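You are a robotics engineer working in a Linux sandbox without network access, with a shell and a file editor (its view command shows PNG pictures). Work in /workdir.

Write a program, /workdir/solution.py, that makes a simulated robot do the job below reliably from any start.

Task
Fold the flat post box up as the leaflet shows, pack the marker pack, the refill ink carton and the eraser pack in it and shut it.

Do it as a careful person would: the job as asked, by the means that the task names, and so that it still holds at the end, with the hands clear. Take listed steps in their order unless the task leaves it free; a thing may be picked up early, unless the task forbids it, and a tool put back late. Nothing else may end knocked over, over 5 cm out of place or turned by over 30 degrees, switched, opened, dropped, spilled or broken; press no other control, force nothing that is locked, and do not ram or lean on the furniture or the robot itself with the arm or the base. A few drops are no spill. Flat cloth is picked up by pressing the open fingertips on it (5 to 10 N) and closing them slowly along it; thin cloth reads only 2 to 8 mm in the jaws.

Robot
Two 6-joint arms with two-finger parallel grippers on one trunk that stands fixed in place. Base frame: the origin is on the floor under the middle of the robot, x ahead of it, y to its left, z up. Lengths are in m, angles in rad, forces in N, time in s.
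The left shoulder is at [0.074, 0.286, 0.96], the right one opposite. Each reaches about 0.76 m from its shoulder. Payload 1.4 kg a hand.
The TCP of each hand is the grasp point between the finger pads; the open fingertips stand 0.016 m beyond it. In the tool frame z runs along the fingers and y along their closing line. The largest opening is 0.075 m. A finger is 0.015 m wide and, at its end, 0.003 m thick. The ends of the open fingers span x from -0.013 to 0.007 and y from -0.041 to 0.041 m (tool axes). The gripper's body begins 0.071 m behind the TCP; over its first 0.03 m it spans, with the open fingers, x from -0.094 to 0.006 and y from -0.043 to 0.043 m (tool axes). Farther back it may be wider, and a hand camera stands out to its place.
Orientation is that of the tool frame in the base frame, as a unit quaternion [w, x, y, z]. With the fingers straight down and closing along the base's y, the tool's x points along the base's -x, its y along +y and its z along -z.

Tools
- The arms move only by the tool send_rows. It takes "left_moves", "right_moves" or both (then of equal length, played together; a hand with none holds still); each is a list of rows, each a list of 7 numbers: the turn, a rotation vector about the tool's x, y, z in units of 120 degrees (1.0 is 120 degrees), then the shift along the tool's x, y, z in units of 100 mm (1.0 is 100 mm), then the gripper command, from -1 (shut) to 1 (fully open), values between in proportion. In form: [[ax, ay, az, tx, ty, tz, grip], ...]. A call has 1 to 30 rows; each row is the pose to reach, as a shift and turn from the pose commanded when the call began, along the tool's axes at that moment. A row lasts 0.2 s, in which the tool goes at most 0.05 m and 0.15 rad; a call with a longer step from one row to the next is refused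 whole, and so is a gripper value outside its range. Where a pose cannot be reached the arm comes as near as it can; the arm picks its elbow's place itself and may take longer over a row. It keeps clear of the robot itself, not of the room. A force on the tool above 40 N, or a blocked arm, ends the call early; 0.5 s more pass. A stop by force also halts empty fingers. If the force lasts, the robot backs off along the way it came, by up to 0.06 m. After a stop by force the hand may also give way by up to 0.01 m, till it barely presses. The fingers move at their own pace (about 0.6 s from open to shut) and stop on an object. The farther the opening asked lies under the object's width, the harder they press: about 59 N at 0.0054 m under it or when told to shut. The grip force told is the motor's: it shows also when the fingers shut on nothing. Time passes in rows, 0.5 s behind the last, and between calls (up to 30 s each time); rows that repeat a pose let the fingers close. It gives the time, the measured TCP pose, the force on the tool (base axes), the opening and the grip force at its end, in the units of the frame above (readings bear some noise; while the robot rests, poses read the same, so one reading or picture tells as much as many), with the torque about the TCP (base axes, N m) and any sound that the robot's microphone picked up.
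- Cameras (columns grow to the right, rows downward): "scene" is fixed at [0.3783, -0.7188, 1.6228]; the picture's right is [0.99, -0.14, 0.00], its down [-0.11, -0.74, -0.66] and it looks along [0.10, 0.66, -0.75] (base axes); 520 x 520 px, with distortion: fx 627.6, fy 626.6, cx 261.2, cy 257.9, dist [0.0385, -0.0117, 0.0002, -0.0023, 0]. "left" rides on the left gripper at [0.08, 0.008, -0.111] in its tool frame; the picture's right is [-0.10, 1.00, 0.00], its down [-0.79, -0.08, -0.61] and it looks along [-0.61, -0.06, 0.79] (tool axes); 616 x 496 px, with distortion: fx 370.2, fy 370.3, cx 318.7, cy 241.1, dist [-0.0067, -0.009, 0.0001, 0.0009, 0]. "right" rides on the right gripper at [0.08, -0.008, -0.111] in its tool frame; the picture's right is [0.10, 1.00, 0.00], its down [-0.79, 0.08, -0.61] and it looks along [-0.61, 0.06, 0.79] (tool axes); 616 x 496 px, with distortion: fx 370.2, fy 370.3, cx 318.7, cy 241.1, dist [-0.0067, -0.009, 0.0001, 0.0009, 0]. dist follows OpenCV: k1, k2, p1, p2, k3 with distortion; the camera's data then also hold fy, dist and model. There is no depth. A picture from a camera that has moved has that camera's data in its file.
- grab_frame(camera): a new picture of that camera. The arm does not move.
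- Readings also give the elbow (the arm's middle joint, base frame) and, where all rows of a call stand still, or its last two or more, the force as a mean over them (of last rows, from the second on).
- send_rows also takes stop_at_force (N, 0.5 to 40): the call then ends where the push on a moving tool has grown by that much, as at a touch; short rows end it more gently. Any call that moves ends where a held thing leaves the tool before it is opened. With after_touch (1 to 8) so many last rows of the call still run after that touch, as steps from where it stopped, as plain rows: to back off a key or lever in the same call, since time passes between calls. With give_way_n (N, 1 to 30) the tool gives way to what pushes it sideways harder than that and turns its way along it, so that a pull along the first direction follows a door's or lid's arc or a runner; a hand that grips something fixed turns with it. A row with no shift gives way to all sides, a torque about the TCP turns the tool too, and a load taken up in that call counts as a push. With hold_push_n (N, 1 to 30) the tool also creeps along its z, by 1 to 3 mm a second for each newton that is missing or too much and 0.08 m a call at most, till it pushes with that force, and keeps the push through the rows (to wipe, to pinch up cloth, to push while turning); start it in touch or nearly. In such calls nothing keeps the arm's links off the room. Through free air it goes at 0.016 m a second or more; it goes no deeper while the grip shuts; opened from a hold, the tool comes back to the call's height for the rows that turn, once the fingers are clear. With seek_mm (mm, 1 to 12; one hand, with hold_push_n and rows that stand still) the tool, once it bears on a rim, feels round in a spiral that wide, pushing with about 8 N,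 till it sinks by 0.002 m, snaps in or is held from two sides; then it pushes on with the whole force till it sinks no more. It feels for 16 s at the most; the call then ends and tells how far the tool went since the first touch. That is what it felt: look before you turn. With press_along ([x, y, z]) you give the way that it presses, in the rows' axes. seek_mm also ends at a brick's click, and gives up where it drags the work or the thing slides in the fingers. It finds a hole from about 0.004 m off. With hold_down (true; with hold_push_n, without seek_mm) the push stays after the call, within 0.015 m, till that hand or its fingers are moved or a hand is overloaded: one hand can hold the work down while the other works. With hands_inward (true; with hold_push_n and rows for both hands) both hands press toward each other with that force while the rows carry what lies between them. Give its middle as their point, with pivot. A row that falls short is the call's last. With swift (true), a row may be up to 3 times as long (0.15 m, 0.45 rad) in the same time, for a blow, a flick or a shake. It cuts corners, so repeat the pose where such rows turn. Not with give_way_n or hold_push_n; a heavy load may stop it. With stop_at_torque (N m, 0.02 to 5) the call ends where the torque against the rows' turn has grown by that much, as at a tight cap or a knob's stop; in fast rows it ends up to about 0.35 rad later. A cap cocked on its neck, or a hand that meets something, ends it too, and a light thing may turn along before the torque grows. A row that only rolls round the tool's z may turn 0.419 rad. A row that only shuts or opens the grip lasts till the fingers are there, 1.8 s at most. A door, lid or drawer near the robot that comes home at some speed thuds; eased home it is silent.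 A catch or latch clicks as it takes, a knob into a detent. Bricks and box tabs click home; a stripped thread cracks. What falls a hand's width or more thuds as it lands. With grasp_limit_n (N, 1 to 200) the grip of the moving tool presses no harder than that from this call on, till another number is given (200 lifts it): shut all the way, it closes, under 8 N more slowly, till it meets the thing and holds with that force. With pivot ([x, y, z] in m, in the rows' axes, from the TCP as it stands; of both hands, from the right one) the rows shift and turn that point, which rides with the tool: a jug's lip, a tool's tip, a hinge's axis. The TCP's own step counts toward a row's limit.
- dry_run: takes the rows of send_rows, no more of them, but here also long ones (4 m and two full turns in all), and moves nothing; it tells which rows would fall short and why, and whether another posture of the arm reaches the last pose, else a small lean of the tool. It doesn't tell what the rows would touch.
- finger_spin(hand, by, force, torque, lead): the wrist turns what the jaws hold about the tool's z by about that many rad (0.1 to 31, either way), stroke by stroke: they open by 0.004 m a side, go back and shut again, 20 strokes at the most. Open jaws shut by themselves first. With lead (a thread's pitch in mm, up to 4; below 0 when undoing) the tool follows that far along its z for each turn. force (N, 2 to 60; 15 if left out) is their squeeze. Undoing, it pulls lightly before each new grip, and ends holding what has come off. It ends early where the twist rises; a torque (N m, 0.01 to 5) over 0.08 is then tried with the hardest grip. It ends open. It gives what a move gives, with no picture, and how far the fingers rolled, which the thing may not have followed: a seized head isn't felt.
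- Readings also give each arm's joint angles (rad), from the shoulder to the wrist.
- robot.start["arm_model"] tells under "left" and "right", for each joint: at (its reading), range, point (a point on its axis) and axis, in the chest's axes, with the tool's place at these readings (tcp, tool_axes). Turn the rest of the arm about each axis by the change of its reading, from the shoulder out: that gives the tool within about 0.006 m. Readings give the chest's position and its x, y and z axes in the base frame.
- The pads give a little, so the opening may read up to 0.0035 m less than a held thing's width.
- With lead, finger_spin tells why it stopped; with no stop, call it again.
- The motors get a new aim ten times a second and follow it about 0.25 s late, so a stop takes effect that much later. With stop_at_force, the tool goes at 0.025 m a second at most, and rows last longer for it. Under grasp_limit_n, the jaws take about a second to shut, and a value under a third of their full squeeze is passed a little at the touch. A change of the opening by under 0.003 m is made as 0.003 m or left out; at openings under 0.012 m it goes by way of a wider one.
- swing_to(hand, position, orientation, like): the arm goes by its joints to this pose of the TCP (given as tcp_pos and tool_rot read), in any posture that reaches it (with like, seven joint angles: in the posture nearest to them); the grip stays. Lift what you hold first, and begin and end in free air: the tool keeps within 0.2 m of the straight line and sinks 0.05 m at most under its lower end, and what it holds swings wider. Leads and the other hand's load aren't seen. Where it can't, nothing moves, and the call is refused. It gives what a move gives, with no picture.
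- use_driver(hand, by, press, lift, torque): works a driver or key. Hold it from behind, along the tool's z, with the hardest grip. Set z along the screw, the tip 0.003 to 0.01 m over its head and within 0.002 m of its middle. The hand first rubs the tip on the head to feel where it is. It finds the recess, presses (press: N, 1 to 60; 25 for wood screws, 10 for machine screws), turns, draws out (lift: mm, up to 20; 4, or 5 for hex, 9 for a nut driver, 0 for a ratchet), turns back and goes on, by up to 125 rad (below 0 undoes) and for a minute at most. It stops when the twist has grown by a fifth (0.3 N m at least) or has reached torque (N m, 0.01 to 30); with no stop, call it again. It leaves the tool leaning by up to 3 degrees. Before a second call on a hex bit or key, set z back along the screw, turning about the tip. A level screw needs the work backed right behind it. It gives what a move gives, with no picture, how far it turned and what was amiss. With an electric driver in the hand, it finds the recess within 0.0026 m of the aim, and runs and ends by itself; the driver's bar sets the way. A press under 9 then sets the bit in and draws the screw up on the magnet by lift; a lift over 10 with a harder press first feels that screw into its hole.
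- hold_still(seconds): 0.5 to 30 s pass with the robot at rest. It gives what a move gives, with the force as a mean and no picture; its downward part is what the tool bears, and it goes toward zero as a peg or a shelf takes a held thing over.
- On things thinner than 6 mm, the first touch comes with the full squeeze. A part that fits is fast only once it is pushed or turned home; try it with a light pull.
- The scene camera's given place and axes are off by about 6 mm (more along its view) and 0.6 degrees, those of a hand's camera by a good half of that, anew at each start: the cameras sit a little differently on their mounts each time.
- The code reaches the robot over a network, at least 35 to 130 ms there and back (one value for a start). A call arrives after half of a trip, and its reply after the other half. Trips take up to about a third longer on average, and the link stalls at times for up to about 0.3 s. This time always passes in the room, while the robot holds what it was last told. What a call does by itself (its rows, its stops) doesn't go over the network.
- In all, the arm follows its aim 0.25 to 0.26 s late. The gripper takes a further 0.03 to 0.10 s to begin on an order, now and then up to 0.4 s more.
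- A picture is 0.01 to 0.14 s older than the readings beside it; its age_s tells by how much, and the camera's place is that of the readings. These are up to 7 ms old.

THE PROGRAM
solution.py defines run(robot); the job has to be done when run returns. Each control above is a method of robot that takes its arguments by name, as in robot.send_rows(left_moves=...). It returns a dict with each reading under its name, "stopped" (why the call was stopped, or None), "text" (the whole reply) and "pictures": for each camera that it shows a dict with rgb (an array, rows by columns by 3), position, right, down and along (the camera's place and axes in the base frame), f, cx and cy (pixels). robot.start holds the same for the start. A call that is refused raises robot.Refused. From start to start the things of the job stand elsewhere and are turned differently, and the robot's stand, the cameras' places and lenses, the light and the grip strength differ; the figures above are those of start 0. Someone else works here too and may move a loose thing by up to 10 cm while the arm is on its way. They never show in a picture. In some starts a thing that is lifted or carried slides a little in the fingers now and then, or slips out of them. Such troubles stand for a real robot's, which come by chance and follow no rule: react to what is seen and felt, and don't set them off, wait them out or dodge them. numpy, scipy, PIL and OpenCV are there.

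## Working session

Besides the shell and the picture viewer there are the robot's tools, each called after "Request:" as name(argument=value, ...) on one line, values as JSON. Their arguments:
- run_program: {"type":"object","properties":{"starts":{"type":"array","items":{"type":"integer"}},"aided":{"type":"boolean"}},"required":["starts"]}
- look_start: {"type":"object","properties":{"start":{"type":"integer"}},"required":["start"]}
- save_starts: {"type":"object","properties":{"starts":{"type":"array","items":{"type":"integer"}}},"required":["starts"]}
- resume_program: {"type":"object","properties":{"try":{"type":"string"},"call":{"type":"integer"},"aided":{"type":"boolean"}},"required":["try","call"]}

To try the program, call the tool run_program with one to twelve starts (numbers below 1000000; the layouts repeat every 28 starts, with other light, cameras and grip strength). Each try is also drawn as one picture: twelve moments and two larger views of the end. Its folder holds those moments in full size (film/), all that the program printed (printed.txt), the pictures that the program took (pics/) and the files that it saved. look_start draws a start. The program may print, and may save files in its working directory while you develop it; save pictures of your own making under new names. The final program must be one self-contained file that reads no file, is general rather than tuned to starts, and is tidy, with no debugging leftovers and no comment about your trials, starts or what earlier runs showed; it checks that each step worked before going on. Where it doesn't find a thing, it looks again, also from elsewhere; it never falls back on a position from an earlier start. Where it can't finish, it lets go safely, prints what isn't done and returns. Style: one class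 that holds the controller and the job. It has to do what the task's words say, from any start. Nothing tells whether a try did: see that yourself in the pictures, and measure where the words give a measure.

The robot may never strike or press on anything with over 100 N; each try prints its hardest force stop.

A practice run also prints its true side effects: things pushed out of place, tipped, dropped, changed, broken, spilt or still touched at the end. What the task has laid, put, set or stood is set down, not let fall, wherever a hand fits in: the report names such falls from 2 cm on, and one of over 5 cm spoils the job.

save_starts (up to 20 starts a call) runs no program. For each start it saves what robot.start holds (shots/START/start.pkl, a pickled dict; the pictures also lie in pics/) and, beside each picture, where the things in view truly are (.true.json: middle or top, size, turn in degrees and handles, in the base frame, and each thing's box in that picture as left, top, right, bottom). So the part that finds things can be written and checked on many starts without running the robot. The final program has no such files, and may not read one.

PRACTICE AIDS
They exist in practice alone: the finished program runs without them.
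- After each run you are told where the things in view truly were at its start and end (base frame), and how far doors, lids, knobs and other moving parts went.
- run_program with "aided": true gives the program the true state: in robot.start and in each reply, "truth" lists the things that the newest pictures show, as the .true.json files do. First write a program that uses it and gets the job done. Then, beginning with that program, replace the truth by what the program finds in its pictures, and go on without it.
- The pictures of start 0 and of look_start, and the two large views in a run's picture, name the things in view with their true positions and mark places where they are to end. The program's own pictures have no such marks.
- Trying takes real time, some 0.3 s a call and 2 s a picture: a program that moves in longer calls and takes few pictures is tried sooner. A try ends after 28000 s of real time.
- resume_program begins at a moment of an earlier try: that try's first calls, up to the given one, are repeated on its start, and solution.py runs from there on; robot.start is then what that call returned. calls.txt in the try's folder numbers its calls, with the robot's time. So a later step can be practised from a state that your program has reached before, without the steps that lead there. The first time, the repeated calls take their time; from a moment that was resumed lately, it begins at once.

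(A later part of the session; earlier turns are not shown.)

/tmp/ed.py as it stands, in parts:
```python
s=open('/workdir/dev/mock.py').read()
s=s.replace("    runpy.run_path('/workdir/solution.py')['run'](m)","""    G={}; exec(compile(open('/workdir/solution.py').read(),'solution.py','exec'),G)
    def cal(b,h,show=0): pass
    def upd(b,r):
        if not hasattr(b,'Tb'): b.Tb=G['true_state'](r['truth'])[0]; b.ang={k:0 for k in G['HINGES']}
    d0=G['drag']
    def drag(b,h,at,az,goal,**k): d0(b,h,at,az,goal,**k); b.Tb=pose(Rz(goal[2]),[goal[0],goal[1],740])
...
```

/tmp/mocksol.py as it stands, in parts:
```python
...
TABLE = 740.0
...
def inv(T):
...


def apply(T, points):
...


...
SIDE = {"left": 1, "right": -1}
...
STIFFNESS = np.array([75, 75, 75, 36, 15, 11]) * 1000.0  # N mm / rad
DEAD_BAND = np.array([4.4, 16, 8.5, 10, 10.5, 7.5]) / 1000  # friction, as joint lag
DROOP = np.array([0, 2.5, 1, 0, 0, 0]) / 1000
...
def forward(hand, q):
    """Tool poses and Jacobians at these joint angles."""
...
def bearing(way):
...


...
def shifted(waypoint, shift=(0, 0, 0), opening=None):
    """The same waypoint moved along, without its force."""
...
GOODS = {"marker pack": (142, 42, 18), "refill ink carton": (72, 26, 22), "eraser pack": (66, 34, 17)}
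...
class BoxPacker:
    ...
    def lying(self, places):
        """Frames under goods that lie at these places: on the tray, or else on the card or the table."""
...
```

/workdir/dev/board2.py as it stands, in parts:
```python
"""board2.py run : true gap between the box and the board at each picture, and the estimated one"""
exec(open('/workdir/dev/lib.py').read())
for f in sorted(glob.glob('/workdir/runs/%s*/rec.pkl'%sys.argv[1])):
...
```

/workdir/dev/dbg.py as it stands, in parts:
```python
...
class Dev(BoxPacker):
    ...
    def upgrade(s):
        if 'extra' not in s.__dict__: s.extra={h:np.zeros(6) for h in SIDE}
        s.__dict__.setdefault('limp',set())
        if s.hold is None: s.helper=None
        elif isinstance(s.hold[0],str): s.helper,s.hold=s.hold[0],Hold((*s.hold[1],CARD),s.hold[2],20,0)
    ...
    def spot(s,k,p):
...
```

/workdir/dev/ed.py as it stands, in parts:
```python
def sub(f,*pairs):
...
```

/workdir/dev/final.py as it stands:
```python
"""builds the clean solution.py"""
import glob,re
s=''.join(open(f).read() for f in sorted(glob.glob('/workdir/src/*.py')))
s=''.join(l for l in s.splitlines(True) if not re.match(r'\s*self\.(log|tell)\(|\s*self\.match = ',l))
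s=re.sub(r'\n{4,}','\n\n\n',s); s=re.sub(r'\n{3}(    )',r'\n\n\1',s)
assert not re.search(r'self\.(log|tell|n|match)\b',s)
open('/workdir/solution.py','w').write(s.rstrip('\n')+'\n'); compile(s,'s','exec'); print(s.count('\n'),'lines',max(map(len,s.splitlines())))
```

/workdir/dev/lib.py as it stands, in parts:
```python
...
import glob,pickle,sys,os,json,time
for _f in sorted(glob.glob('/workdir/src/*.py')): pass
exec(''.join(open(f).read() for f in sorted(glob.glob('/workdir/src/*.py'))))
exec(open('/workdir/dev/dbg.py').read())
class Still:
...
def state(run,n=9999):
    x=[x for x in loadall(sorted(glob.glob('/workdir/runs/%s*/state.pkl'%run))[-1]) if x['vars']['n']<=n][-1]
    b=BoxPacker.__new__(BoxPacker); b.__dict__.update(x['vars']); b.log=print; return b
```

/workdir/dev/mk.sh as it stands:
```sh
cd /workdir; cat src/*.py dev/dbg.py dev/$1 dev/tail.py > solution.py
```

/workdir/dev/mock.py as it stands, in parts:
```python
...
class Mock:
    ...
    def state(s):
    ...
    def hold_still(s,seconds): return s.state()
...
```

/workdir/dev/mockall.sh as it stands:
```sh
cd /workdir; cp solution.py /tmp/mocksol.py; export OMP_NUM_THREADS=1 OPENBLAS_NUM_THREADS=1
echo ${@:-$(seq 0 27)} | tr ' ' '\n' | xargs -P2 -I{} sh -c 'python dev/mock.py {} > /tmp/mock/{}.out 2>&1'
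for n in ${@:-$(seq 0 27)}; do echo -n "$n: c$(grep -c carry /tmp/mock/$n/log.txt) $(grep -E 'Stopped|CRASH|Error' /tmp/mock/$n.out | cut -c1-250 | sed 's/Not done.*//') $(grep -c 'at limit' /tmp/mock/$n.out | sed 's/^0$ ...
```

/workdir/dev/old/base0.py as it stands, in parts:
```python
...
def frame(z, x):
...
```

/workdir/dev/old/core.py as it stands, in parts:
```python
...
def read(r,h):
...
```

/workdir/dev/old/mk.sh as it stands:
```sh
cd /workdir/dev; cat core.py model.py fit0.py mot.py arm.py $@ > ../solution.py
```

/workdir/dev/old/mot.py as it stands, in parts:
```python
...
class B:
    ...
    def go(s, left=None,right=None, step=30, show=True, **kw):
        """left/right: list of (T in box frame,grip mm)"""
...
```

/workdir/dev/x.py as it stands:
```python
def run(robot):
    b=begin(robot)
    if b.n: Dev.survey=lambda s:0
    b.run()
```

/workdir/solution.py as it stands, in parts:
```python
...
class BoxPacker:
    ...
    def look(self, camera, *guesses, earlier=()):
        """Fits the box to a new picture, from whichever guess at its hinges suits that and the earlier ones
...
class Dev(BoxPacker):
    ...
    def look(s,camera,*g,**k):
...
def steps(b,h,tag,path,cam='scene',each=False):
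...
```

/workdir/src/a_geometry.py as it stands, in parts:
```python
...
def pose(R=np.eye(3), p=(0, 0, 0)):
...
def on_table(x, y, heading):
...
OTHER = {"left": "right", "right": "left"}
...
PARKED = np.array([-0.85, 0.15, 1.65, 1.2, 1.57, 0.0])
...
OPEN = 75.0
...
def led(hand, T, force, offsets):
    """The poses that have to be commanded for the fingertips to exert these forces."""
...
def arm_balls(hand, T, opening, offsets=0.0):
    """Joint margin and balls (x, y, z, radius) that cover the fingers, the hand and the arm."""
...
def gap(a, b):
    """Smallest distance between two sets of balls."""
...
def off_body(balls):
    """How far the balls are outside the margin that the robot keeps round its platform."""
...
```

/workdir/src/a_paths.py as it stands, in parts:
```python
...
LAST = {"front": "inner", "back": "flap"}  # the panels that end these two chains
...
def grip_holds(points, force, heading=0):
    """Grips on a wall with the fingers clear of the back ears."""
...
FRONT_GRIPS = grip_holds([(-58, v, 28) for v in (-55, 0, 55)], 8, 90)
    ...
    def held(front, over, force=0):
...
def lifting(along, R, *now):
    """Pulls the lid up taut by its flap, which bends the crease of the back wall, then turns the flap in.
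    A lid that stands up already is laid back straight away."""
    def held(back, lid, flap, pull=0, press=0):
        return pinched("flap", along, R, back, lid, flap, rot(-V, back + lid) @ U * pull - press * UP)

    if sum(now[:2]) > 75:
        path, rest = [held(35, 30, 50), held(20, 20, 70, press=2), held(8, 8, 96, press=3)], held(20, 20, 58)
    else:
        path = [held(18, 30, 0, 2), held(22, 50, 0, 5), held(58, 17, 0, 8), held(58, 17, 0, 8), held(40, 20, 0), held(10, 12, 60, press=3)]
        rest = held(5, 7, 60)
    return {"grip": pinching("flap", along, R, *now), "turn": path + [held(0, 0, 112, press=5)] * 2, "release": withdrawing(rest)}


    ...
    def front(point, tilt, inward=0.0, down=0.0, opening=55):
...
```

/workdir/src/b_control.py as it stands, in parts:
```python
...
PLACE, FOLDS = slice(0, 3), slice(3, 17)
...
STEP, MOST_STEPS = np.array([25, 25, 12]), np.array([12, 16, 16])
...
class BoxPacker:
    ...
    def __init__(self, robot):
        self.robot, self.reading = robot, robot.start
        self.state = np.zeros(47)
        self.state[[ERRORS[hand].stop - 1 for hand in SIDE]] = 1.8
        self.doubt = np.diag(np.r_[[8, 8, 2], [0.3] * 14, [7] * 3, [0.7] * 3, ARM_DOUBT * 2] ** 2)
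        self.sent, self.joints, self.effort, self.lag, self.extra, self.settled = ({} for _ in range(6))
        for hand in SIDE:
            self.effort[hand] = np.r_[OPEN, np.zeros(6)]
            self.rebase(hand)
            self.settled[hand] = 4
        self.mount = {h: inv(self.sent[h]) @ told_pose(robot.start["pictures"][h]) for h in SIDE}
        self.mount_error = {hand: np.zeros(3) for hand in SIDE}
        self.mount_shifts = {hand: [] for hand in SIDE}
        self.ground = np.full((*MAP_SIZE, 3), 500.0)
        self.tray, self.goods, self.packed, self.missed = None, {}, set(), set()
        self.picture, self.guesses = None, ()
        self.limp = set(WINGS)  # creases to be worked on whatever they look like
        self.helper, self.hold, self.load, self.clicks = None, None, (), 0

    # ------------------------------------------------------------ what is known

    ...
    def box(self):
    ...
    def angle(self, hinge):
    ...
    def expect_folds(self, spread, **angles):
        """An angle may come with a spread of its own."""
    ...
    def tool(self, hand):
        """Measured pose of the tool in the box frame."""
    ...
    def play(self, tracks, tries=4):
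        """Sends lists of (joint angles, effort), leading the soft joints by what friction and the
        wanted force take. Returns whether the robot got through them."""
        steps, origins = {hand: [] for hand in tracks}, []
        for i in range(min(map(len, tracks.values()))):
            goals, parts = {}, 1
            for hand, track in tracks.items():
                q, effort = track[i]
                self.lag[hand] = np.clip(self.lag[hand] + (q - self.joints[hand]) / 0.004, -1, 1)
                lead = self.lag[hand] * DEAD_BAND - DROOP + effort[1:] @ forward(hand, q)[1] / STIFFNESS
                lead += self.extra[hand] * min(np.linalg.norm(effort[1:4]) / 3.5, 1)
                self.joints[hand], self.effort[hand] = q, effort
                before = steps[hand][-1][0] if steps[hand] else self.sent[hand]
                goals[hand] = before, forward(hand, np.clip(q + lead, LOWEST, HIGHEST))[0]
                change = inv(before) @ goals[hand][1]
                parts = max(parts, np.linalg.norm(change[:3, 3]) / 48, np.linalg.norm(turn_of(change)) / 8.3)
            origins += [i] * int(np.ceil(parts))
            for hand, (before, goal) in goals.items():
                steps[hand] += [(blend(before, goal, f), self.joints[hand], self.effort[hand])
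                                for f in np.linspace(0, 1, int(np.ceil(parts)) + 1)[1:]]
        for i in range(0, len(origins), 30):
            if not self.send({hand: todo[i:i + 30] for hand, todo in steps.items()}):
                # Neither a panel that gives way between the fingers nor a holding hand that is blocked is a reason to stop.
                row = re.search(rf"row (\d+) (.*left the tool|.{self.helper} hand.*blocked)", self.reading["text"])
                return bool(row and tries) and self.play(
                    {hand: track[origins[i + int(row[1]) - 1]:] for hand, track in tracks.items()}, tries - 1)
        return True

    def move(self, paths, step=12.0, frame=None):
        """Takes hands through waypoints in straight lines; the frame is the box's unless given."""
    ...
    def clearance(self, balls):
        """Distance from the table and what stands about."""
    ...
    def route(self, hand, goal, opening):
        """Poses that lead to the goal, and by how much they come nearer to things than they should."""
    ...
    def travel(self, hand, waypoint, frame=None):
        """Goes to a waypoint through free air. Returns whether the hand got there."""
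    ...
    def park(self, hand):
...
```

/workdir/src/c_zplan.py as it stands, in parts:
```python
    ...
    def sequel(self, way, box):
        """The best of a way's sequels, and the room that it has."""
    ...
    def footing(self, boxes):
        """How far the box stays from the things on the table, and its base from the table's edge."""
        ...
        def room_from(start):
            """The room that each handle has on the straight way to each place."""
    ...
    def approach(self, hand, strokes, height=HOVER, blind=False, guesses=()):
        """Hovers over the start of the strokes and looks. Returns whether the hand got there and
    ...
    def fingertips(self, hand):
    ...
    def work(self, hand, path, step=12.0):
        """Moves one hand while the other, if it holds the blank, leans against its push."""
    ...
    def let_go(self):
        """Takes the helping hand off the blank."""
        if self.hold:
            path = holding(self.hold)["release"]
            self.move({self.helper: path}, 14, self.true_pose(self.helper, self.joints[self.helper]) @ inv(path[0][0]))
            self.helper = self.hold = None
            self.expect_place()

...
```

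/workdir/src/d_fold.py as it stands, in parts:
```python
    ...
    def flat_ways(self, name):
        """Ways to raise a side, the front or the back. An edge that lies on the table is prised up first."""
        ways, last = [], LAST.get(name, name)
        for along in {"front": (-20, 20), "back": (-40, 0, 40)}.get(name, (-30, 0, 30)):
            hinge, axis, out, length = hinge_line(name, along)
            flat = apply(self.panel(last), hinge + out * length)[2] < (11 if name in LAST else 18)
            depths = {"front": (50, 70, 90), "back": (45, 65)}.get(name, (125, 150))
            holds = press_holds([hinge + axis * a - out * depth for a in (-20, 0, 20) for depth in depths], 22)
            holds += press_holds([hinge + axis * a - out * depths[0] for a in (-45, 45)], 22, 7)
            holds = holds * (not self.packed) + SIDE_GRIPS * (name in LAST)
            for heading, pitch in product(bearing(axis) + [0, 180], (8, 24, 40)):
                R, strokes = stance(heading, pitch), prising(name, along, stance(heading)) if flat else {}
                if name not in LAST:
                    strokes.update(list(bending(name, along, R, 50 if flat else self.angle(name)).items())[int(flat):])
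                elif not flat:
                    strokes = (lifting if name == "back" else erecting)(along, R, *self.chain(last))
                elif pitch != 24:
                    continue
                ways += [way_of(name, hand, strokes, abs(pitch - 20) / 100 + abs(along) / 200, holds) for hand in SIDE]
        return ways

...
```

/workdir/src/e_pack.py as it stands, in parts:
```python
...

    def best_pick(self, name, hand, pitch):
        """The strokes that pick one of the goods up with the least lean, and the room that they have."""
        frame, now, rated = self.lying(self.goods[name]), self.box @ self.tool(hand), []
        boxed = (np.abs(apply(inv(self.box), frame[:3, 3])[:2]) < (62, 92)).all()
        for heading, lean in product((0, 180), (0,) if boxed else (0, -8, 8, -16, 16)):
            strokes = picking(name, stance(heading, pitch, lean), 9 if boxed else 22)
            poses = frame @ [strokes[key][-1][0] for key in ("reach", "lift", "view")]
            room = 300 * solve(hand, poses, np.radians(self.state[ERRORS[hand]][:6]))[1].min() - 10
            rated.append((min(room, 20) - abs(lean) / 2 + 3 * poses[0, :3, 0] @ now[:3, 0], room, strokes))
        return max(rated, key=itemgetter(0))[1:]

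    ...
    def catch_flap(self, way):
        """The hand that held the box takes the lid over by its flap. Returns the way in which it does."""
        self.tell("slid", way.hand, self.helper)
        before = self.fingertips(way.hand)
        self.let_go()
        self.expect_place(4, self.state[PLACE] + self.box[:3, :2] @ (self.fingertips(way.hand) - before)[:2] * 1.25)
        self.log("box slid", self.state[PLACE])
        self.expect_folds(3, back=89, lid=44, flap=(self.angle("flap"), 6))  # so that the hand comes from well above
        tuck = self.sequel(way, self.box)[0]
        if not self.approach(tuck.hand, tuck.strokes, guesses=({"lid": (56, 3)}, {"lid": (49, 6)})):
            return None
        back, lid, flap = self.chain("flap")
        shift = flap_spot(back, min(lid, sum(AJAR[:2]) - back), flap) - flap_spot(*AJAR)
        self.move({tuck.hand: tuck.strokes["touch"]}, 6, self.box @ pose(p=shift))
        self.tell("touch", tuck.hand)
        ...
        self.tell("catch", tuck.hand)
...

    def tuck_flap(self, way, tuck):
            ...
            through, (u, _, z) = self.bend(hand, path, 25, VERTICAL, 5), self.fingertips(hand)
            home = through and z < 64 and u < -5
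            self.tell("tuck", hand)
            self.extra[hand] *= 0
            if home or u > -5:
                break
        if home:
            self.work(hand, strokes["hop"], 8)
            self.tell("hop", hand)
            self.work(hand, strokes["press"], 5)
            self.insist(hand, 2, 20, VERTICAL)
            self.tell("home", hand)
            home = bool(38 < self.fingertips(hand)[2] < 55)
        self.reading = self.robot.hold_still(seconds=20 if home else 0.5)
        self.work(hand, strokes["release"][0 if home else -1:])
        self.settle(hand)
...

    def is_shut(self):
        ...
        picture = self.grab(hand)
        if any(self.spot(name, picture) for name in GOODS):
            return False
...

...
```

```bash
cd /workdir; cp -r src bak/src17; cat > /tmp/e1.py <<'E'
exec(open('/workdir/dev/ed.py').read())
sub('src/b_control.py',
'''        self.helper, self.hold, self.load, self.clicks = None, None, (), 0
''','''        self.helper, self.hold, self.load, self.clicks = None, None, (), 0
        self.vigour = dict.fromkeys(SIDE, 1.0)  # share of the wanted force that an arm is led by
''',
'''                lead = self.lag[hand] * DEAD_BAND - DROOP + effort[1:] @ forward(hand, q)[1] / STIFFNESS
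''','''                lead = self.lag[hand] * DEAD_BAND - DROOP + self.vigour[hand] * effort[1:] @ forward(hand, q)[1] / STIFFNESS
''',
'''                # Neither a panel that gives way between the fingers nor a holding hand that is blocked is a reason to stop.
                row = re.search(rf"row (\\d+) (.*left the tool|.{self.helper} hand.*blocked)", self.reading["text"])
''','''                # It goes on if a panel gave way between the fingers or the holding hand was blocked. A holding
                # hand that would have to be led into the robot's body presses less.
                row = re.search(rf"row (\\d+) (.*left the tool|.{self.helper} hand.*blocked)", self.reading["text"])
                short = re.search(rf"{self.helper} hand out of reach\\D*(\\d+).*robot's body", self.reading["text"])
                if short and self.vigour[self.helper] > 0.6:
                    row, self.vigour[self.helper] = short, 0.85 * self.vigour[self.helper]
''')
sub('src/c_zplan.py',
'''            self.helper = self.hold = None
''','''            self.vigour[self.helper], self.helper, self.hold = 1.0, None, None
''')
sub('src/d_fold.py',
'''SIDE_GRIPS * (name in LAST)
''','''SIDE_GRIPS * (name in LAST) + FRONT_GRIPS * bool(self.packed)
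''')
sub('src/a_paths.py',
'''    A lid that stands up already is laid back straight away."""''','''    A lid that stands up already is laid back straight away, and a flap that is too far in is turned out first."""''',
'''[held(35, 30, 50), held(20, 20, 70, press=2)''','''[held(35, 30, 50 * (now[2] < 66)), held(20, 20, 70, press=2)''')
sub('src/e_pack.py',
'''    def best_pick(self, name, hand, pitch):
''','''    def boxed(self, name):
        """Whether one of the goods was last seen between the walls of the box."""
        return (np.abs(apply(inv(self.box), (*self.goods[name][:2], TABLE))[:2]) < (62, 92)).all()

    def best_pick(self, name, hand, pitch):
''',
'''        frame, now, rated = self.lying(self.goods[name]), self.box @ self.tool(hand), []
        boxed = (np.abs(apply(inv(self.box), frame[:3, 3])[:2]) < (62, 92)).all()
''','''        frame, now, boxed, rated = self.lying(self.goods[name]), self.box @ self.tool(hand), self.boxed(name), []
''',
'''        if any(self.spot(name, picture) for name in GOODS):''','''        if any(self.spot(name, picture) and self.boxed(name) for name in GOODS):''',
'''        self.expect_folds(3, back=89, lid=44, flap=(self.angle("flap"), 6))  # so that the hand comes from well above
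        tuck = self.sequel(way, self.box)[0]
        if not self.approach(tuck.hand, tuck.strokes, guesses=({"lid": (56, 3)}, {"lid": (49, 6)})):
            return None
''','''        self.expect_folds(1, back=90.5, lid=44)  # so that the hand comes from well above
        # The fingertips on the lid tell how far it has come.
        u, _, z = self.fingertips(way.hand) - (61.6, 0, 51)
        guesses = [{"lid": (bearing((z, -u)) + more, 2), "flap": (self.angle("flap") - less, 3)}
                   for more, less in product((0, 3, -5), (1, 8))]
        tuck = self.sequel(way, self.box)[0]
        if z < 17 or not self.approach(tuck.hand, tuck.strokes, guesses=guesses):
            return None
''',
'''            home = through and z < 64 and u < -5
''','''            home = through and u < 5 and z < (64 if u < -12 else 68)
''',
'''            if home or u > -5:''','''            if home or u > -12:''',
'''        self.reading = self.robot.hold_still(seconds=20 if home else 0.5)
''','''        if home:
            self.reading = self.robot.hold_still(seconds=20)
        else:  # the lid would spring against the fence and shove the box away
            self.work(hand, [shifted((self.tool(hand), self.effort[hand]))])
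            self.let_go()
            self.park(way.hand)
''')
sub('dev/dbg.py',"        s.__dict__.setdefault('limp',set())","        s.__dict__.setdefault('limp',set()); s.__dict__.setdefault('vigour',dict.fromkeys(SIDE,1.0))")
sub('dev/lib.py',"b.log=print;","b.log=print; b.__dict__.setdefault('vigour',dict.fromkeys(SIDE,1.0));")
E
python /tmp/e1.py; python - <<'E'
import pickle
f=open('/workdir/runs/109_start51/rec.pkl','rb')
E
grep -h "out of reach" runs/109_start51/log.txt | head -1; grep -rh "out of reach" runs/0[0-4]*/printed.txt | head -3 | cut -c1-400; sed -n '/def tuck_flap/,/def is_shut/p' src/e_pack.py
```

```text
  ## 16 ["right hand out of reach, approached as far as the arm can: row 4 (row 4: the arm would meet the robot's body; "]
    if s.last['stopped'] or any('out of reach' in k for k in ex): s.save(); raise Exception('stopped')
    if s.last['stopped'] or any('out of reach' in k for k in ex): s.save(); raise Exception('stopped')
    def tuck_flap(self, way, tuck):
        """Returns whether the fingers end up on a lid that is down."""
        hand, strokes, T = tuck.hand, tuck.strokes, way.strokes["fence"][-1][0]
        self.helper, self.hold = way.hand, Hold(tuple(apply(T, TIP * UP)), T[:3, :3], 18, OPEN, OPEN)
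        self.move({way.hand: way.strokes["fence"]}, 9)
        self.tell("fence", way.hand, hand)
        # If the flap's edge lands on the front wall, the finger lets it rise and turns it farther in.
        turn, down = strokes["bend"][1:3], strokes["bend"][3:]
        for path in [strokes["bend"]] + [[(pose(p=(more, 0, 2 + more)) @ T, effort) for T, effort in turn] + down for more in (4, 8)]:
            through, (u, _, z) = self.bend(hand, path, 25, VERTICAL, 5), self.fingertips(hand)
            home = through and u < 5 and z < (64 if u < -12 else 68)
            self.tell("tuck", hand)
            self.extra[hand] *= 0
            if home or u > -12:
                break
        if home:
            self.work(hand, strokes["hop"], 8)
            self.tell("hop", hand)
            self.work(hand, strokes["press"], 5)
            self.insist(hand, 2, 20, VERTICAL)
            self.tell("home", hand)
            home = bool(38 < self.fingertips(hand)[2] < 55)
        if home:
            self.reading = self.robot.hold_still(seconds=20)
        else:  # the lid would spring against the fence and shove the box away
            self.work(hand, [shifted((self.tool(hand), self.effort[hand]))])
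            self.let_go()
            self.park(way.hand)
        self.work(hand, strokes["release"][0 if home else -1:])
        self.settle(hand)
        return home

    def is_shut(self):
```

```bash
cd /workdir; sh dev/mk.sh x.py; time sh dev/mockall.sh 23 0; echo; python dev/final.py; python - <<'E'
import ast,re,collections
s=open('/workdir/solution.py').read(); t=ast.parse(s)
cnt=collections.Counter(re.findall(r'\w+',s))
defs=[n.name for n in ast.walk(t) if isinstance(n,ast.FunctionDef)]+[x.id for n in t.body if isinstance(n,ast.Assign) for x in ast.walk(n) if isinstance(x,ast.Name) and isinstance(x.ctx,ast.Store)]+[a.asname or a.name for n in t.body if isinstance(n,(ast.Import,ast.ImportFrom)) for a in n.names]
print('unused',[d for d in defs if cnt[d]<2])
for f in ast.walk(t):
    if isinstance(f,ast.FunctionDef):
        st={x.id for x in ast.walk(f) if isinstance(x,ast.Name) and isinstance(x.ctx,ast.Store)}|{a.arg for a in f.args.args}
        ld={x.id for x in ast.walk(f) if isinstance(x,ast.Name) and isinstance(x.ctx,ast.Load)}
        if st-ld-{'_','self'}: print(f.name,st-ld-{'_','self'})
at=collections.Counter(re.findall(r'self\.(\w+)',s)); print([a for a in at if at[a]<2 and a not in defs])
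print(sum(len(l)>130 for l in s.splitlines()),sum(len(l)>120 for l in s.splitlines()))
E
grep -n -i -E "trial|start [0-9]|run [0-9]|debug|TODO" solution.py
```

```text
23: c10  | 0: c8  | 
2029 lines 148
unused ['__init__']
[]
14 60
886:        for hand, todo in steps.items():
887:            changes = [(inv(self.sent[hand]) @ T, effort[0]) for T, _, effort in todo]
930:            if not self.send({hand: todo[i:i + 30] for hand, todo in steps.items()}):
1650:        while todo := [name for name, ways in tried.items()
1652:            if max(len(tried[name]) for name in todo) >= 9:
1653:                raise RuntimeError("failed with the " + " and the ".join(todo))
1655:                       for name in todo]
1656:            if last in todo and len(tried[last]) % 3 == 0:
1658:                self.relocate(options[todo.index(last)], (), away=True)
1659:            way = self.prepare(sum(options, []), options if len(todo) > 1 else ())
real	1m17.176s
user	1m51.856s
sys	0m5.986s
```

```bash
cd /workdir; sed -i 's/\btodo\b/pending/g' src/c_zplan.py; sed -i 's/\btodo\b/plan/g' src/b_control.py; grep -n -E '^.{126,}$' src/*.py | grep -v -E 'self\.(log|tell)\(' | cut -d: -f1,2,3- 
```

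```text
src/a_hunt.py:33:        score = cv2.filter2D(evidence.astype("f4"), -1, shape / shape.sum() - ring / ring.sum(), borderType=cv2.BORDER_CONSTANT)
src/a_hunt.py:62:    return picture["shown"] * cv2.morphologyEx(np.select([paint > 0, pale], [1, 0.4], -0.5), cv2.MORPH_CLOSE, np.ones((3, 3)))
src/a_paths.py:15:PACE = {"rock": 5, "prise": 5, "enter": 4, "hold": 9, "bend": 8, "roll": 8, "stand": 8, "press": 4, "release": 16}  # mm a row
src/a_paths.py:32:    holds = [Hold(point, stance(heading + flip, pitch), force, 36) for point in points for flip in (0, 180) for pitch in (-12, 0, 20, 40)]
src/a_paths.py:61:        if all(np.abs(T - key)[:3].max(0) @ [40, 40, 40, 1] + 3 * np.abs(effort - other)[1:4].max() > 22 for key, other in keys):
src/a_paths.py:90:        return aim(Q @ R, 58.3 * away - 91.5 * inward + Q @ (away * far - inward * aside) + height * UP, opening, lead=lowest(R))
src/a_paths.py:92:    return {"grip": [turned(26, OPEN, far=11, aside=6), turned(26, 44, far=32), turned(26, 16), turned(26, 0), turned(26, 0)],
src/a_paths.py:93:            "swing": [turned(angle, 0) for angle in np.linspace(26, 163, 12)] + [turned(163, 0)] * (DWELL if end == "back" else 1),
src/a_paths.py:120:                np.interp(height, (0, 15), (6, -130 / length)), 26, -10, 24) for height in length * np.array([0, 0.15, 0.4, 0.7])]
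src/a_paths.py:151:        return with_finger(rot(V, -tilt) @ R, U, point + ahead * U, opening, rot(V, min(front + 0.85 * over, 180)) @ UP * force)
src/a_paths.py:161:        bend += [behind(90, over, 60, 7, ahead, tilt * min(over / 68, 1)) for over, ahead in ((20, 5), (45, 3), (68, -1), (90, -3))
src/a_paths.py:213:        path = [held(18, 30, 0, 2), held(22, 50, 0, 5), held(58, 17, 0, 8), held(58, 17, 0, 8), held(40, 20, 0), held(10, 12, 60, press=3)]
src/a_paths.py:215:    return {"grip": pinching("flap", along, R, *now), "turn": path + [held(0, 0, 112, press=5)] * 2, "release": withdrawing(rest)}
src/a_paths.py:225:        return with_finger(rot(axis, np.degrees(np.arctan2(rise, span))) @ R, -out, hinge - 58 * out + UP * (CARD / 2 + height),
src/b_control.py:260:        if lack > 5 and not self.hold and frame is not None and self.route(OTHER[hand], forward(OTHER[hand], PARKED)[0], OPEN)[1] < 5:
src/c_vision.py:112:                total = 2 * score(apply(T, points[::2]) + shifts[:, None], along[::2] @ T[:3, :3].T, outward[::2] @ T[:3, :3].T)
src/c_vision.py:285:        self.tray = best_place(shown * near * (felt * (goods == 0) - 1.0 * wood), [rectangle(*FELT)], first[2] + np.arange(-9, 10, 1.5))
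src/c_zplan.py:10:        led_margin, led_balls = arm_balls(hand, led(hand, poses, forces, offsets), opening) if np.any(forces) else (margin, balls)
src/c_zplan.py:26:            room[open_] = np.minimum(room[open_], self.ease(way.hand, boxes[open_] @ T, boxes[open_, :3, :3] @ force, opening)[0])
src/c_zplan.py:62:            poses = box @ np.array([[pose(hold.R, hold.point + z * UP - TIP * hold.R[:, 2]) for z in (0, 70)] for hold in holds])
src/c_zplan.py:63:            ease, helper = self.ease(OTHER[way.hand], poses, np.array([(-UP * hold.force - push, 0 * UP) for hold in holds]), 0)
src/c_zplan.py:64:            leeway = np.min([ease.min(1), self.room(poses[:, 0, :3, 3])[0] - 10, firmness(OTHER[way.hand], poses[:, 0, :3, 3]),
src/c_zplan.py:109:            return (self.footing(on_table(*path.T)) > np.minimum(worst + np.abs((path - here) / STEP).max(1) * 2, least)).all()
src/c_zplan.py:146:        self.move({hand: strokes["hold"] + [(T, effort)] + [(inv(self.box) @ on_table(*place) @ T, effort) for place in places[1:]]}, 18)
src/c_zplan.py:157:        if not (self.travel(hand, hover) and (self.look(hand, *guesses) or blind)) or np.abs(self.state[PLACE] - place).max() > 30:
src/c_zplan.py:200:            paths[self.helper] = [(T, aim(T[:3, :3], UP, self.hold.shut, -UP * self.hold.force - push[1:4] * [COUNTER, COUNTER, 0])[1])
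src/c_zplan.py:206:        return all(self.work(hand, [point], step) and self.insist(hand, last if point is path[-1] else 2 * point[1][1:].any(), most, axes)
src/c_zplan.py:222:            through = through and (self.bend(hand, path, last=4) if key == "bend" else self.work(hand, path, PACE.get(key, 12)))
src/c_zplan.py:286:        self.inspect(way.hand, hinges[-1], *(dict(zip(hinges, angles)) for angles in (*outcomes, ())[::1 if through else -1]))
src/d_fold.py:35:            self.fold(way, hinges, (45, 15, 8) if way.name == "front" else (*np.maximum(self.chain("lid") / 2, 9), 50), self.chain(hinges[-1]) + 10)
src/d_fold.py:40:        return [way_of(name, hand, swinging(which, end, stance(heading, pitch)), pitch / 50, FRONT_GRIPS if self.clicks >= 2 else holds)
src/d_fold.py:49:            presses = [way_of("top", OTHER[hand], pressing(-60 * side, rot(V, -inward) @ rot(U, lean * side) @ stance(heading)),
src/d_fold.py:51:                       for heading, inward, lean in product(range(0, 360, 45), (0, 12, 25), (0, 20, 40)) if not (lean and heading % 90)]
src/d_fold.py:52:            ways += [way_of(name, hand, rolling(22 * side, stance(heading, pitch), tilt, *now), pitch / 200 + (22 - tilt) / 25,
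src/e_pack.py:38:                for (hand, pitch), heading in product(rooms, (90, -90)) if rooms[hand, pitch] >= min(12, max(rooms.values()))]
src/e_pack.py:45:            if not (room > -8 and self.travel(hand, strokes["view"][0], self.lying(place)) and self.spot(name, self.grab(hand))):
src/e_pack.py:112:                            pitch / 100 + abs(along) / 40, RIM_PRESSES, tucks) for heading, pitch in product((90, -90), (0, 25))]
src/e_pack.py:159:        for path in [strokes["bend"]] + [[(pose(p=(more, 0, 2 + more)) @ T, effort) for T, effort in turn] + down for more in (4, 8)]:
```

```bash
cd /workdir; cat > dev/final.py <<'E'
"""builds the clean solution.py"""
import glob,re,ast,io,tokenize
s=''.join(open(f).read() for f in sorted(glob.glob('/workdir/src/*.py')))
s=''.join(l for l in s.splitlines(True) if not re.match(r'\s*self\.(log|tell)\(|\s*self\.match = ',l))
s=re.sub(r'\n{4,}','\n\n\n',s); s=re.sub(r'\n{3}(    )',r'\n\n\1',s)
assert not re.search(r'self\.(log|tell|n|match)\b',s)
tree=ast.dump(ast.parse(s)); W=120; skip=set()
while True:
    L=s.split('\n'); stack=[]; cand={}; prev=None; opened={}
    toks=list(tokenize.generate_tokens(io.StringIO(s).readline))
    for t in toks:
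        r,c=t.start; line=L[r-1]
        if t.string in(')',']','}') and t.type==tokenize.OP: stack.pop()
        elif stack and len(line)>W and line not in skip and prev.end[0]==r and prev.end[1]<=W and t.type not in(tokenize.NL,tokenize.COMMENT):
            k=0 if t.string=='for' else 0.6 if t.string=='if' else 0.5 if prev.string==',' and not infor else 0.7 if t.string in('and','or','else') else 1.2 if t.string in('+','-') and line[c+1]==' ' else 1.6 if t.string in '*@><' and line[c+1]==' ' else None
            ind=stack[-1][1]+1
            if k is not None and c-ind>12 and ind+len(line)-c<=W+25: cand.setdefault(r,[]).append((len(stack)+k+max(0,ind+len(line)-c-W)*.3+abs(c-95)/90+ (len(line)-c<10),c,ind))
        if t.string=='for': infor=True
        if t.string=='in' or prev is None: infor=False
        if t.string in('(','[','{') and t.type==tokenize.OP: stack.append(t.start)
        prev=t
    if not cand: break
    for r in sorted(cand,reverse=True):
        _,c,ind=min(cand[r]); l=L[r-1]; L[r-1:r]=[l[:c].rstrip(),' '*ind+l[c:]]
    s='\n'.join(L)
assert tree==ast.dump(ast.parse(s))
open('/workdir/solution.py','w').write(s.rstrip('\n')+'\n'); print(s.count('\n'),'lines',max(map(len,s.splitlines())))
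for l in s.splitlines():
    if len(l)>W: print(l)
E
cp solution.py /tmp/before.py; python dev/final.py; diff /tmp/before.py solution.py | grep '^>' | cut -c3- | head -150
```

```text
2085 lines 125
                lead = self.lag[hand] * DEAD_BAND - DROOP + self.vigour[hand] * effort[1:] @ forward(hand, q)[1] / STIFFNESS
                via = np.minimum(direct, room_from(steps[best]).max(1)) * (np.abs(steps - steps[best]) <= MOST_STEPS).all(1)
        """Sets one of the goods down in the box, allowing for how it sits in the jaws. Returns whether it was still held."""
        """Leaves the hand bearing straight down on the lid, as any other push would slide the box once that is let go."""
LOCKED = ["front", *(f"{which} {part}" for which in SIDE
                     for part in ("side", "front ear"))]  # square once the tabs are home
        score = cv2.filter2D(evidence.astype("f4"), -1, shape / shape.sum() - ring / ring.sum(),
                             borderType=cv2.BORDER_CONSTANT)
    return picture["shown"] * cv2.morphologyEx(np.select([paint > 0, pale], [1, 0.4], -0.5),
                                               cv2.MORPH_CLOSE, np.ones((3, 3)))
PACE = {"rock": 5, "prise": 5, "enter": 4, "hold": 9, "bend": 8, "roll": 8, "stand": 8, "press": 4,
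        "release": 16}  # mm a row
SLOTS = dict(zip(GOODS, (((14, 0), (25, 0)), ((-21, 39), (-23, 39)),
                         ((-22, -44), (-23, -36)))))  # on the way down, at rest
    holds = [Hold(point, stance(heading + flip, pitch), force, 36) for point in points
             for flip in (0, 180) for pitch in (-12, 0, 20, 40)]
        if all(np.abs(T - key)[:3].max(0) @ [40, 40, 40, 1] + 3 * np.abs(effort - other)[1:4].max() > 22
               for key, other in keys):
        return aim(Q @ R, 58.3 * away - 91.5 * inward + Q @ (away * far - inward * aside) + height * UP,
                   opening, lead=lowest(R))
    return {"grip": [turned(26, OPEN, far=11, aside=6), turned(26, 44, far=32), turned(26, 16),
                     turned(26, 0), turned(26, 0)],
            "swing": [turned(angle, 0) for angle in np.linspace(26, 163, 12)]
            + [turned(163, 0)] * (DWELL if end == "back" else 1),
                np.interp(height, (0, 15), (6, -130 / length)), 26, -10, 24)
             for height in length * np.array([0, 0.15, 0.4, 0.7])]
            "release": [behind(133, 2.5), behind(108, 1), at(78, drop=10, outside=4),
                        shifted(at(78, outside=4), 40 * UP)]}
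        return with_finger(rot(V, -tilt) @ R, U, point + ahead * U, opening,
                           rot(V, min(front + 0.85 * over, 180)) @ UP * force)
        bend = [backing(-112, 26, OPEN, 0), backing(-85, 30, OPEN, 2), backing(-63, 37, OPEN, 7),
                backing(-63, 37, 38, 7)]
        bend += [behind(90, over, 60, 7, ahead, tilt * min(over / 68, 1))
                 for over, ahead in ((20, 5), (45, 3), (68, -1), (90, -3))
        path, rest = [held(35, 30, 50 * (now[2] < 66)), held(20, 20, 70, press=2),
                      held(8, 8, 96, press=3)], held(20, 20, 58)
        path = [held(18, 30, 0, 2), held(22, 50, 0, 5), held(58, 17, 0, 8), held(58, 17, 0, 8),
                held(40, 20, 0), held(10, 12, 60, press=3)]
    return {"grip": pinching("flap", along, R, *now), "turn": path + [held(0, 0, 112, press=5)] * 2,
            "release": withdrawing(rest)}
        return with_finger(rot(axis, np.degrees(np.arctan2(rise, span))) @ R, -out,
                           hinge - 58 * out + UP * (CARD / 2 + height),
            "hop": [front((-48, 0, 56), 7, 2, 5, 58), front((-62, 0, 59), -1, 0, 5, 70),
                    front((-74, 0, 58), -4, 0, 6, 74),
        for hand, plan in steps.items():
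            changes = [(inv(self.sent[hand]) @ T, effort[0]) for T, _, effort in plan]
            rows[hand + "_moves"] = [np.r_[turn_of(T) / 120, T[:3, 3] / 100,
                                           np.clip(2 * opening / OPEN - 1, -1, 1)].tolist()
            if not self.send({hand: plan[i:i + 30] for hand, plan in steps.items()}):
            room = np.array([self.clearance(balls), off_body(balls - shift), gap(balls, other_arm) - 10,
                             gap(balls, box),
        if lack > 5 and not self.hold and frame is not None and self.route(OTHER[hand], forward(OTHER[hand], PARKED)[0],
                                                                           OPEN)[1] < 5:
        self.play({hand: [(self.joints[hand], np.r_[opening, self.effort[hand][1:]])
                          for opening in np.repeat(openings, 2)]})
        faces = np.einsum("nij,nj->ni", poses[:, :3],
                          np.c_[EDGES[:, 1:3] - 20 * EDGES[:, 3:5], np.ones((len(EDGES), 2))])
                total = 2 * score(apply(T, points[::2]) + shifts[:, None], along[::2] @ T[:3, :3].T,
                                  outward[::2] @ T[:3, :3].T)
            angles = self.state[i] + np.arange(-3 * spread[i], 3 * spread[i] + 1,
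                                               1.5 if CARRIED[:, k].sum() > 3 else 2.5)
            J = np.c_[slope[:, :2], turns[:, 0], turns[:, 1:-3] * CARRIED[panel], -slope @ camera[:3, :3],
                      turns[:, -3:]]
        self.tray = best_place(shown * near * (felt * (goods == 0) - 1.0 * wood), [rectangle(*FELT)],
                               first[2] + np.arange(-9, 10, 1.5))
        led_margin, led_balls = arm_balls(hand, led(hand, poses, forces, offsets),
                                          opening) if np.any(forces) else (margin, balls)
        room = np.minimum(300 * np.minimum(margin, led_margin) - 10,
                          0.45 * np.minimum(off_body(balls), off_body(led_balls)))
            room[open_] = np.minimum(room[open_],
                                     self.ease(way.hand, boxes[open_] @ T, boxes[open_, :3, :3] @ force, opening)[0])
                    rated.append((way.cost - min(ease, 50) / 50, len(rated), way, balls.reshape(2, -1, 4),
                                  COUNTER * push))
            poses = box @ np.array([[pose(hold.R, hold.point + z * UP - TIP * hold.R[:, 2]) for z in (0, 70)]
                                    for hold in holds])
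            ease, helper = self.ease(OTHER[way.hand], poses,
                                     np.array([(-UP * hold.force - push, 0 * UP) for hold in holds]), 0)
            leeway = np.min([ease.min(1), self.room(poses[:, 0, :3, 3])[0] - 10,
                             firmness(OTHER[way.hand], poses[:, 0, :3, 3]),
        grips = grip_holds([(0, 91.5 * s, 25) for s in sides], 0) + grip_holds([(-58, 0, 28)],
                                                                               0, 90) * (self.clicks >= 2)
            return (self.footing(on_table(*path.T)) > np.minimum(worst + np.abs((path - here) / STEP).max(1) * 2,
                                                                 least)).all()
        steps, places, boxes, footing = [values[(footing > 4) & grips.any(1)]
                                         for values in (steps, places, boxes, footing)]
        self.move({hand: strokes["hold"] + [(T, effort)] + [(inv(self.box) @ on_table(*place) @ T, effort)
                                                            for place in places[1:]]}, 18)
        if not (self.travel(hand, hover)
                and (self.look(hand, *guesses) or blind)) or np.abs(self.state[PLACE] - place).max() > 30:
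            paths[self.helper] = [(T, aim(T[:3, :3], UP, self.hold.shut,
                                          -UP * self.hold.force - push[1:4] * [COUNTER, COUNTER, 0])[1])
        return all(self.work(hand, [point], step)
                   and self.insist(hand, last if point is path[-1] else 2 * point[1][1:].any(), most, axes)
            through = through and (self.bend(hand, path, last=4) if key == "bend"
                                   else self.work(hand, path, PACE.get(key, 12)))
        while pending := [name for name, ways in tried.items()
            if max(len(tried[name]) for name in pending) >= 9:
                raise RuntimeError("failed with the " + " and the ".join(pending))
                       for name in pending]
            if last in pending and len(tried[last]) % 3 == 0:
                self.relocate(options[pending.index(last)], (), away=True)
            way = self.prepare(sum(options, []), options if len(pending) > 1 else ())
        self.inspect(way.hand, hinges[-1],
                     *(dict(zip(hinges, angles)) for angles in (*outcomes, ())[::1 if through else -1]))
            self.fold(way, hinges, (45, 15, 8) if way.name == "front" else (*np.maximum(self.chain("lid") / 2, 9), 50),
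                      self.chain(hinges[-1]) + 10)
        return [way_of(name, hand, swinging(which, end, stance(heading, pitch)), pitch / 50,
                       FRONT_GRIPS if self.clicks >= 2 else holds)
            presses = [way_of("top", OTHER[hand],
                              pressing(-60 * side, rot(V, -inward) @ rot(U, lean * side) @ stance(heading)),
                       for heading, inward, lean in product(range(0, 360, 45), (0, 12, 25), (0, 20, 40))
                       if not (lean and heading % 90)]
            ways += [way_of(name, hand, rolling(22 * side, stance(heading, pitch), tilt, *now),
                            pitch / 200 + (22 - tilt) / 25,
                for (hand, pitch), heading in product(rooms, (90, -90))
                if rooms[hand, pitch] >= min(12, max(rooms.values()))]
            if not (room > -8 and self.travel(hand, strokes["view"][0], self.lying(place))
                    and self.spot(name, self.grab(hand))):
            self.packed = {good for good in self.packed | {name} if not self.spot(good, self.picture)
                           or self.inside(good)}
            tucks = [way_of("flap", OTHER[hand], tucking(along + aside, stance(heading, pitch)),
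                            pitch / 5 + abs(aside) / 2)
                            pitch / 100 + abs(along) / 40, RIM_PRESSES, tucks)
                     for heading, pitch in product((90, -90), (0, 25))]
        for path in [strokes["bend"]] + [[(pose(p=(more, 0, 2 + more)) @ T, effort) for T, effort in turn] + down
                                         for more in (4, 8)]:
```

```bash
cd /workdir; cat > /tmp/e2.py <<'E'
exec(open('/workdir/dev/ed.py').read())
sub('src/b_control.py',
'''                lead = self.lag[hand] * DEAD_BAND - DROOP + self.vigour[hand] * effort[1:] @ forward(hand, q)[1] / STIFFNESS
''','''                lead = self.lag[hand] * DEAD_BAND - DROOP
                lead += self.vigour[hand] * effort[1:] @ forward(hand, q)[1] / STIFFNESS
''',
'''        if lack > 5 and not self.hold and frame is not None and self.route(OTHER[hand], forward(OTHER[hand], PARKED)[0], OPEN)[1] < 5:
''','''        if (lack > 5 and not self.hold and frame is not None
                and self.route(OTHER[hand], forward(OTHER[hand], PARKED)[0], OPEN)[1] < 5):
''',
'''            room = np.array([self.clearance(balls), off_body(balls - shift), gap(balls, other_arm) - 10, gap(balls, box),
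                             margin * 300 + 15])''','''            room = np.array([self.clearance(balls), off_body(balls - shift), gap(balls, other_arm) - 10,
                             gap(balls, box), margin * 300 + 15])''')
sub('src/c_zplan.py',
'''                via = np.minimum(direct, room_from(steps[best]).max(1)) * (np.abs(steps - steps[best]) <= MOST_STEPS).all(1)
''','''                via = np.minimum(direct, room_from(steps[best]).max(1))
                via *= (np.abs(steps - steps[best]) <= MOST_STEPS).all(1)
''',
'''        led_margin, led_balls = arm_balls(hand, led(hand, poses, forces, offsets), opening) if np.any(forces) else (margin, balls)
''','''        led_margin, led_balls = margin, balls
        if np.any(forces):
            led_margin, led_balls = arm_balls(hand, led(hand, poses, forces, offsets), opening)
''',
'''sides], 0) + grip_holds([(-58, 0, 28)], 0, 90) * (self.clicks >= 2)
''','''sides], 0)
        grips += grip_holds([(-58, 0, 28)], 0, 90) * (self.clicks >= 2)
''',
'''            return (self.footing(on_table(*path.T)) > np.minimum(worst + np.abs((path - here) / STEP).max(1) * 2, least)).all()
''','''            needed = np.minimum(worst + np.abs((path - here) / STEP).max(1) * 2, least)
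            return (self.footing(on_table(*path.T)) > needed).all()
''',
'''        self.move({hand: strokes["hold"] + [(T, effort)] + [(inv(self.box) @ on_table(*place) @ T, effort) for place in places[1:]]}, 18)
''','''        slide = [(inv(self.box) @ on_table(*place) @ T, effort) for place in places[1:]]
        self.move({hand: [*strokes["hold"], (T, effort), *slide]}, 18)
''',
'''        if not (self.travel(hand, hover) and (self.look(hand, *guesses) or blind)) or np.abs(self.state[PLACE] - place).max() > 30:
''','''        seen = self.travel(hand, hover) and (self.look(hand, *guesses) or blind)
        if not seen or np.abs(self.state[PLACE] - place).max() > 30:
''')
sub('src/a_paths.py',
'''        path, rest = [held(35, 30, 50 * (now[2] < 66)), held(20, 20, 70, press=2), held(8, 8, 96, press=3)], held(20, 20, 58)
''','''        path = [held(35, 30, 50 * (now[2] < 66)), held(20, 20, 70, press=2), held(8, 8, 96, press=3)]
        rest = held(20, 20, 58)
''',
'''front((-62, 0, 59), -1, 0, 5, 70), front((-74, 0, 58), -4, 0, 6, 74),
                    front((-80''','''front((-62, 0, 59), -1, 0, 5, 70),
                    front((-74, 0, 58), -4, 0, 6, 74), front((-80''',
'''PACE = {"rock": 5, "prise": 5, "enter": 4, "hold": 9, "bend": 8, "roll": 8, "stand": 8, "press": 4, "release": 16}  # mm a row
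''','''PACE = dict(rock=5, prise=5, enter=4, hold=9, bend=8, roll=8, stand=8, press=4, release=16)  # mm a row
''',
'''SLOTS = dict(zip(GOODS, (((14, 0), (25, 0)), ((-21, 39), (-23, 39)), ((-22, -44), (-23, -36)))))  # on the way down, at rest
''','''# Where each of the goods goes down into the box, and where it comes to rest.
SLOTS = dict(zip(GOODS, (((14, 0), (25, 0)), ((-21, 39), (-23, 39)), ((-22, -44), (-23, -36)))))
''')
sub('src/a_geometry.py',
'''LOCKED = ["front", *(f"{which} {part}" for which in SIDE for part in ("side", "front ear"))]  # square once the tabs are home
''','''# The hinges that stand square once the tabs are home.
LOCKED = ["front", *(f"{which} {part}" for which in SIDE for part in ("side", "front ear"))]
''')
sub('src/e_pack.py',
'''Sets one of the goods down in the box, allowing for how it sits in the jaws. Returns whether it was still held.''',
'''Sets one of the goods down in the box, allowing for how it sits in the jaws. Returns whether it was
        still held.''',
'''as any other push would slide the box once that is let go.''','''as any other push would slide the box once
        that is let go.''',
'''        for path in [strokes["bend"]] + [[(pose(p=(more, 0, 2 + more)) @ T, effort) for T, effort in turn] + down for more in (4, 8)]:
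''','''        again = [[(pose(p=(more, 0, 2 + more)) @ T, effort) for T, effort in turn] + down for more in (4, 8)]
        for path in [strokes["bend"], *again]:
''')
E
python /tmp/e2.py; sh dev/mk.sh x.py; sh dev/mockall.sh 7 12; echo; python dev/final.py; python -c "import solution"; rm -rf __pycache__; cp solution.py bak/clean1.py; cp -r src bak/src18
```

```text
7: c13  | 12: c9  | 
2087 lines 120
```

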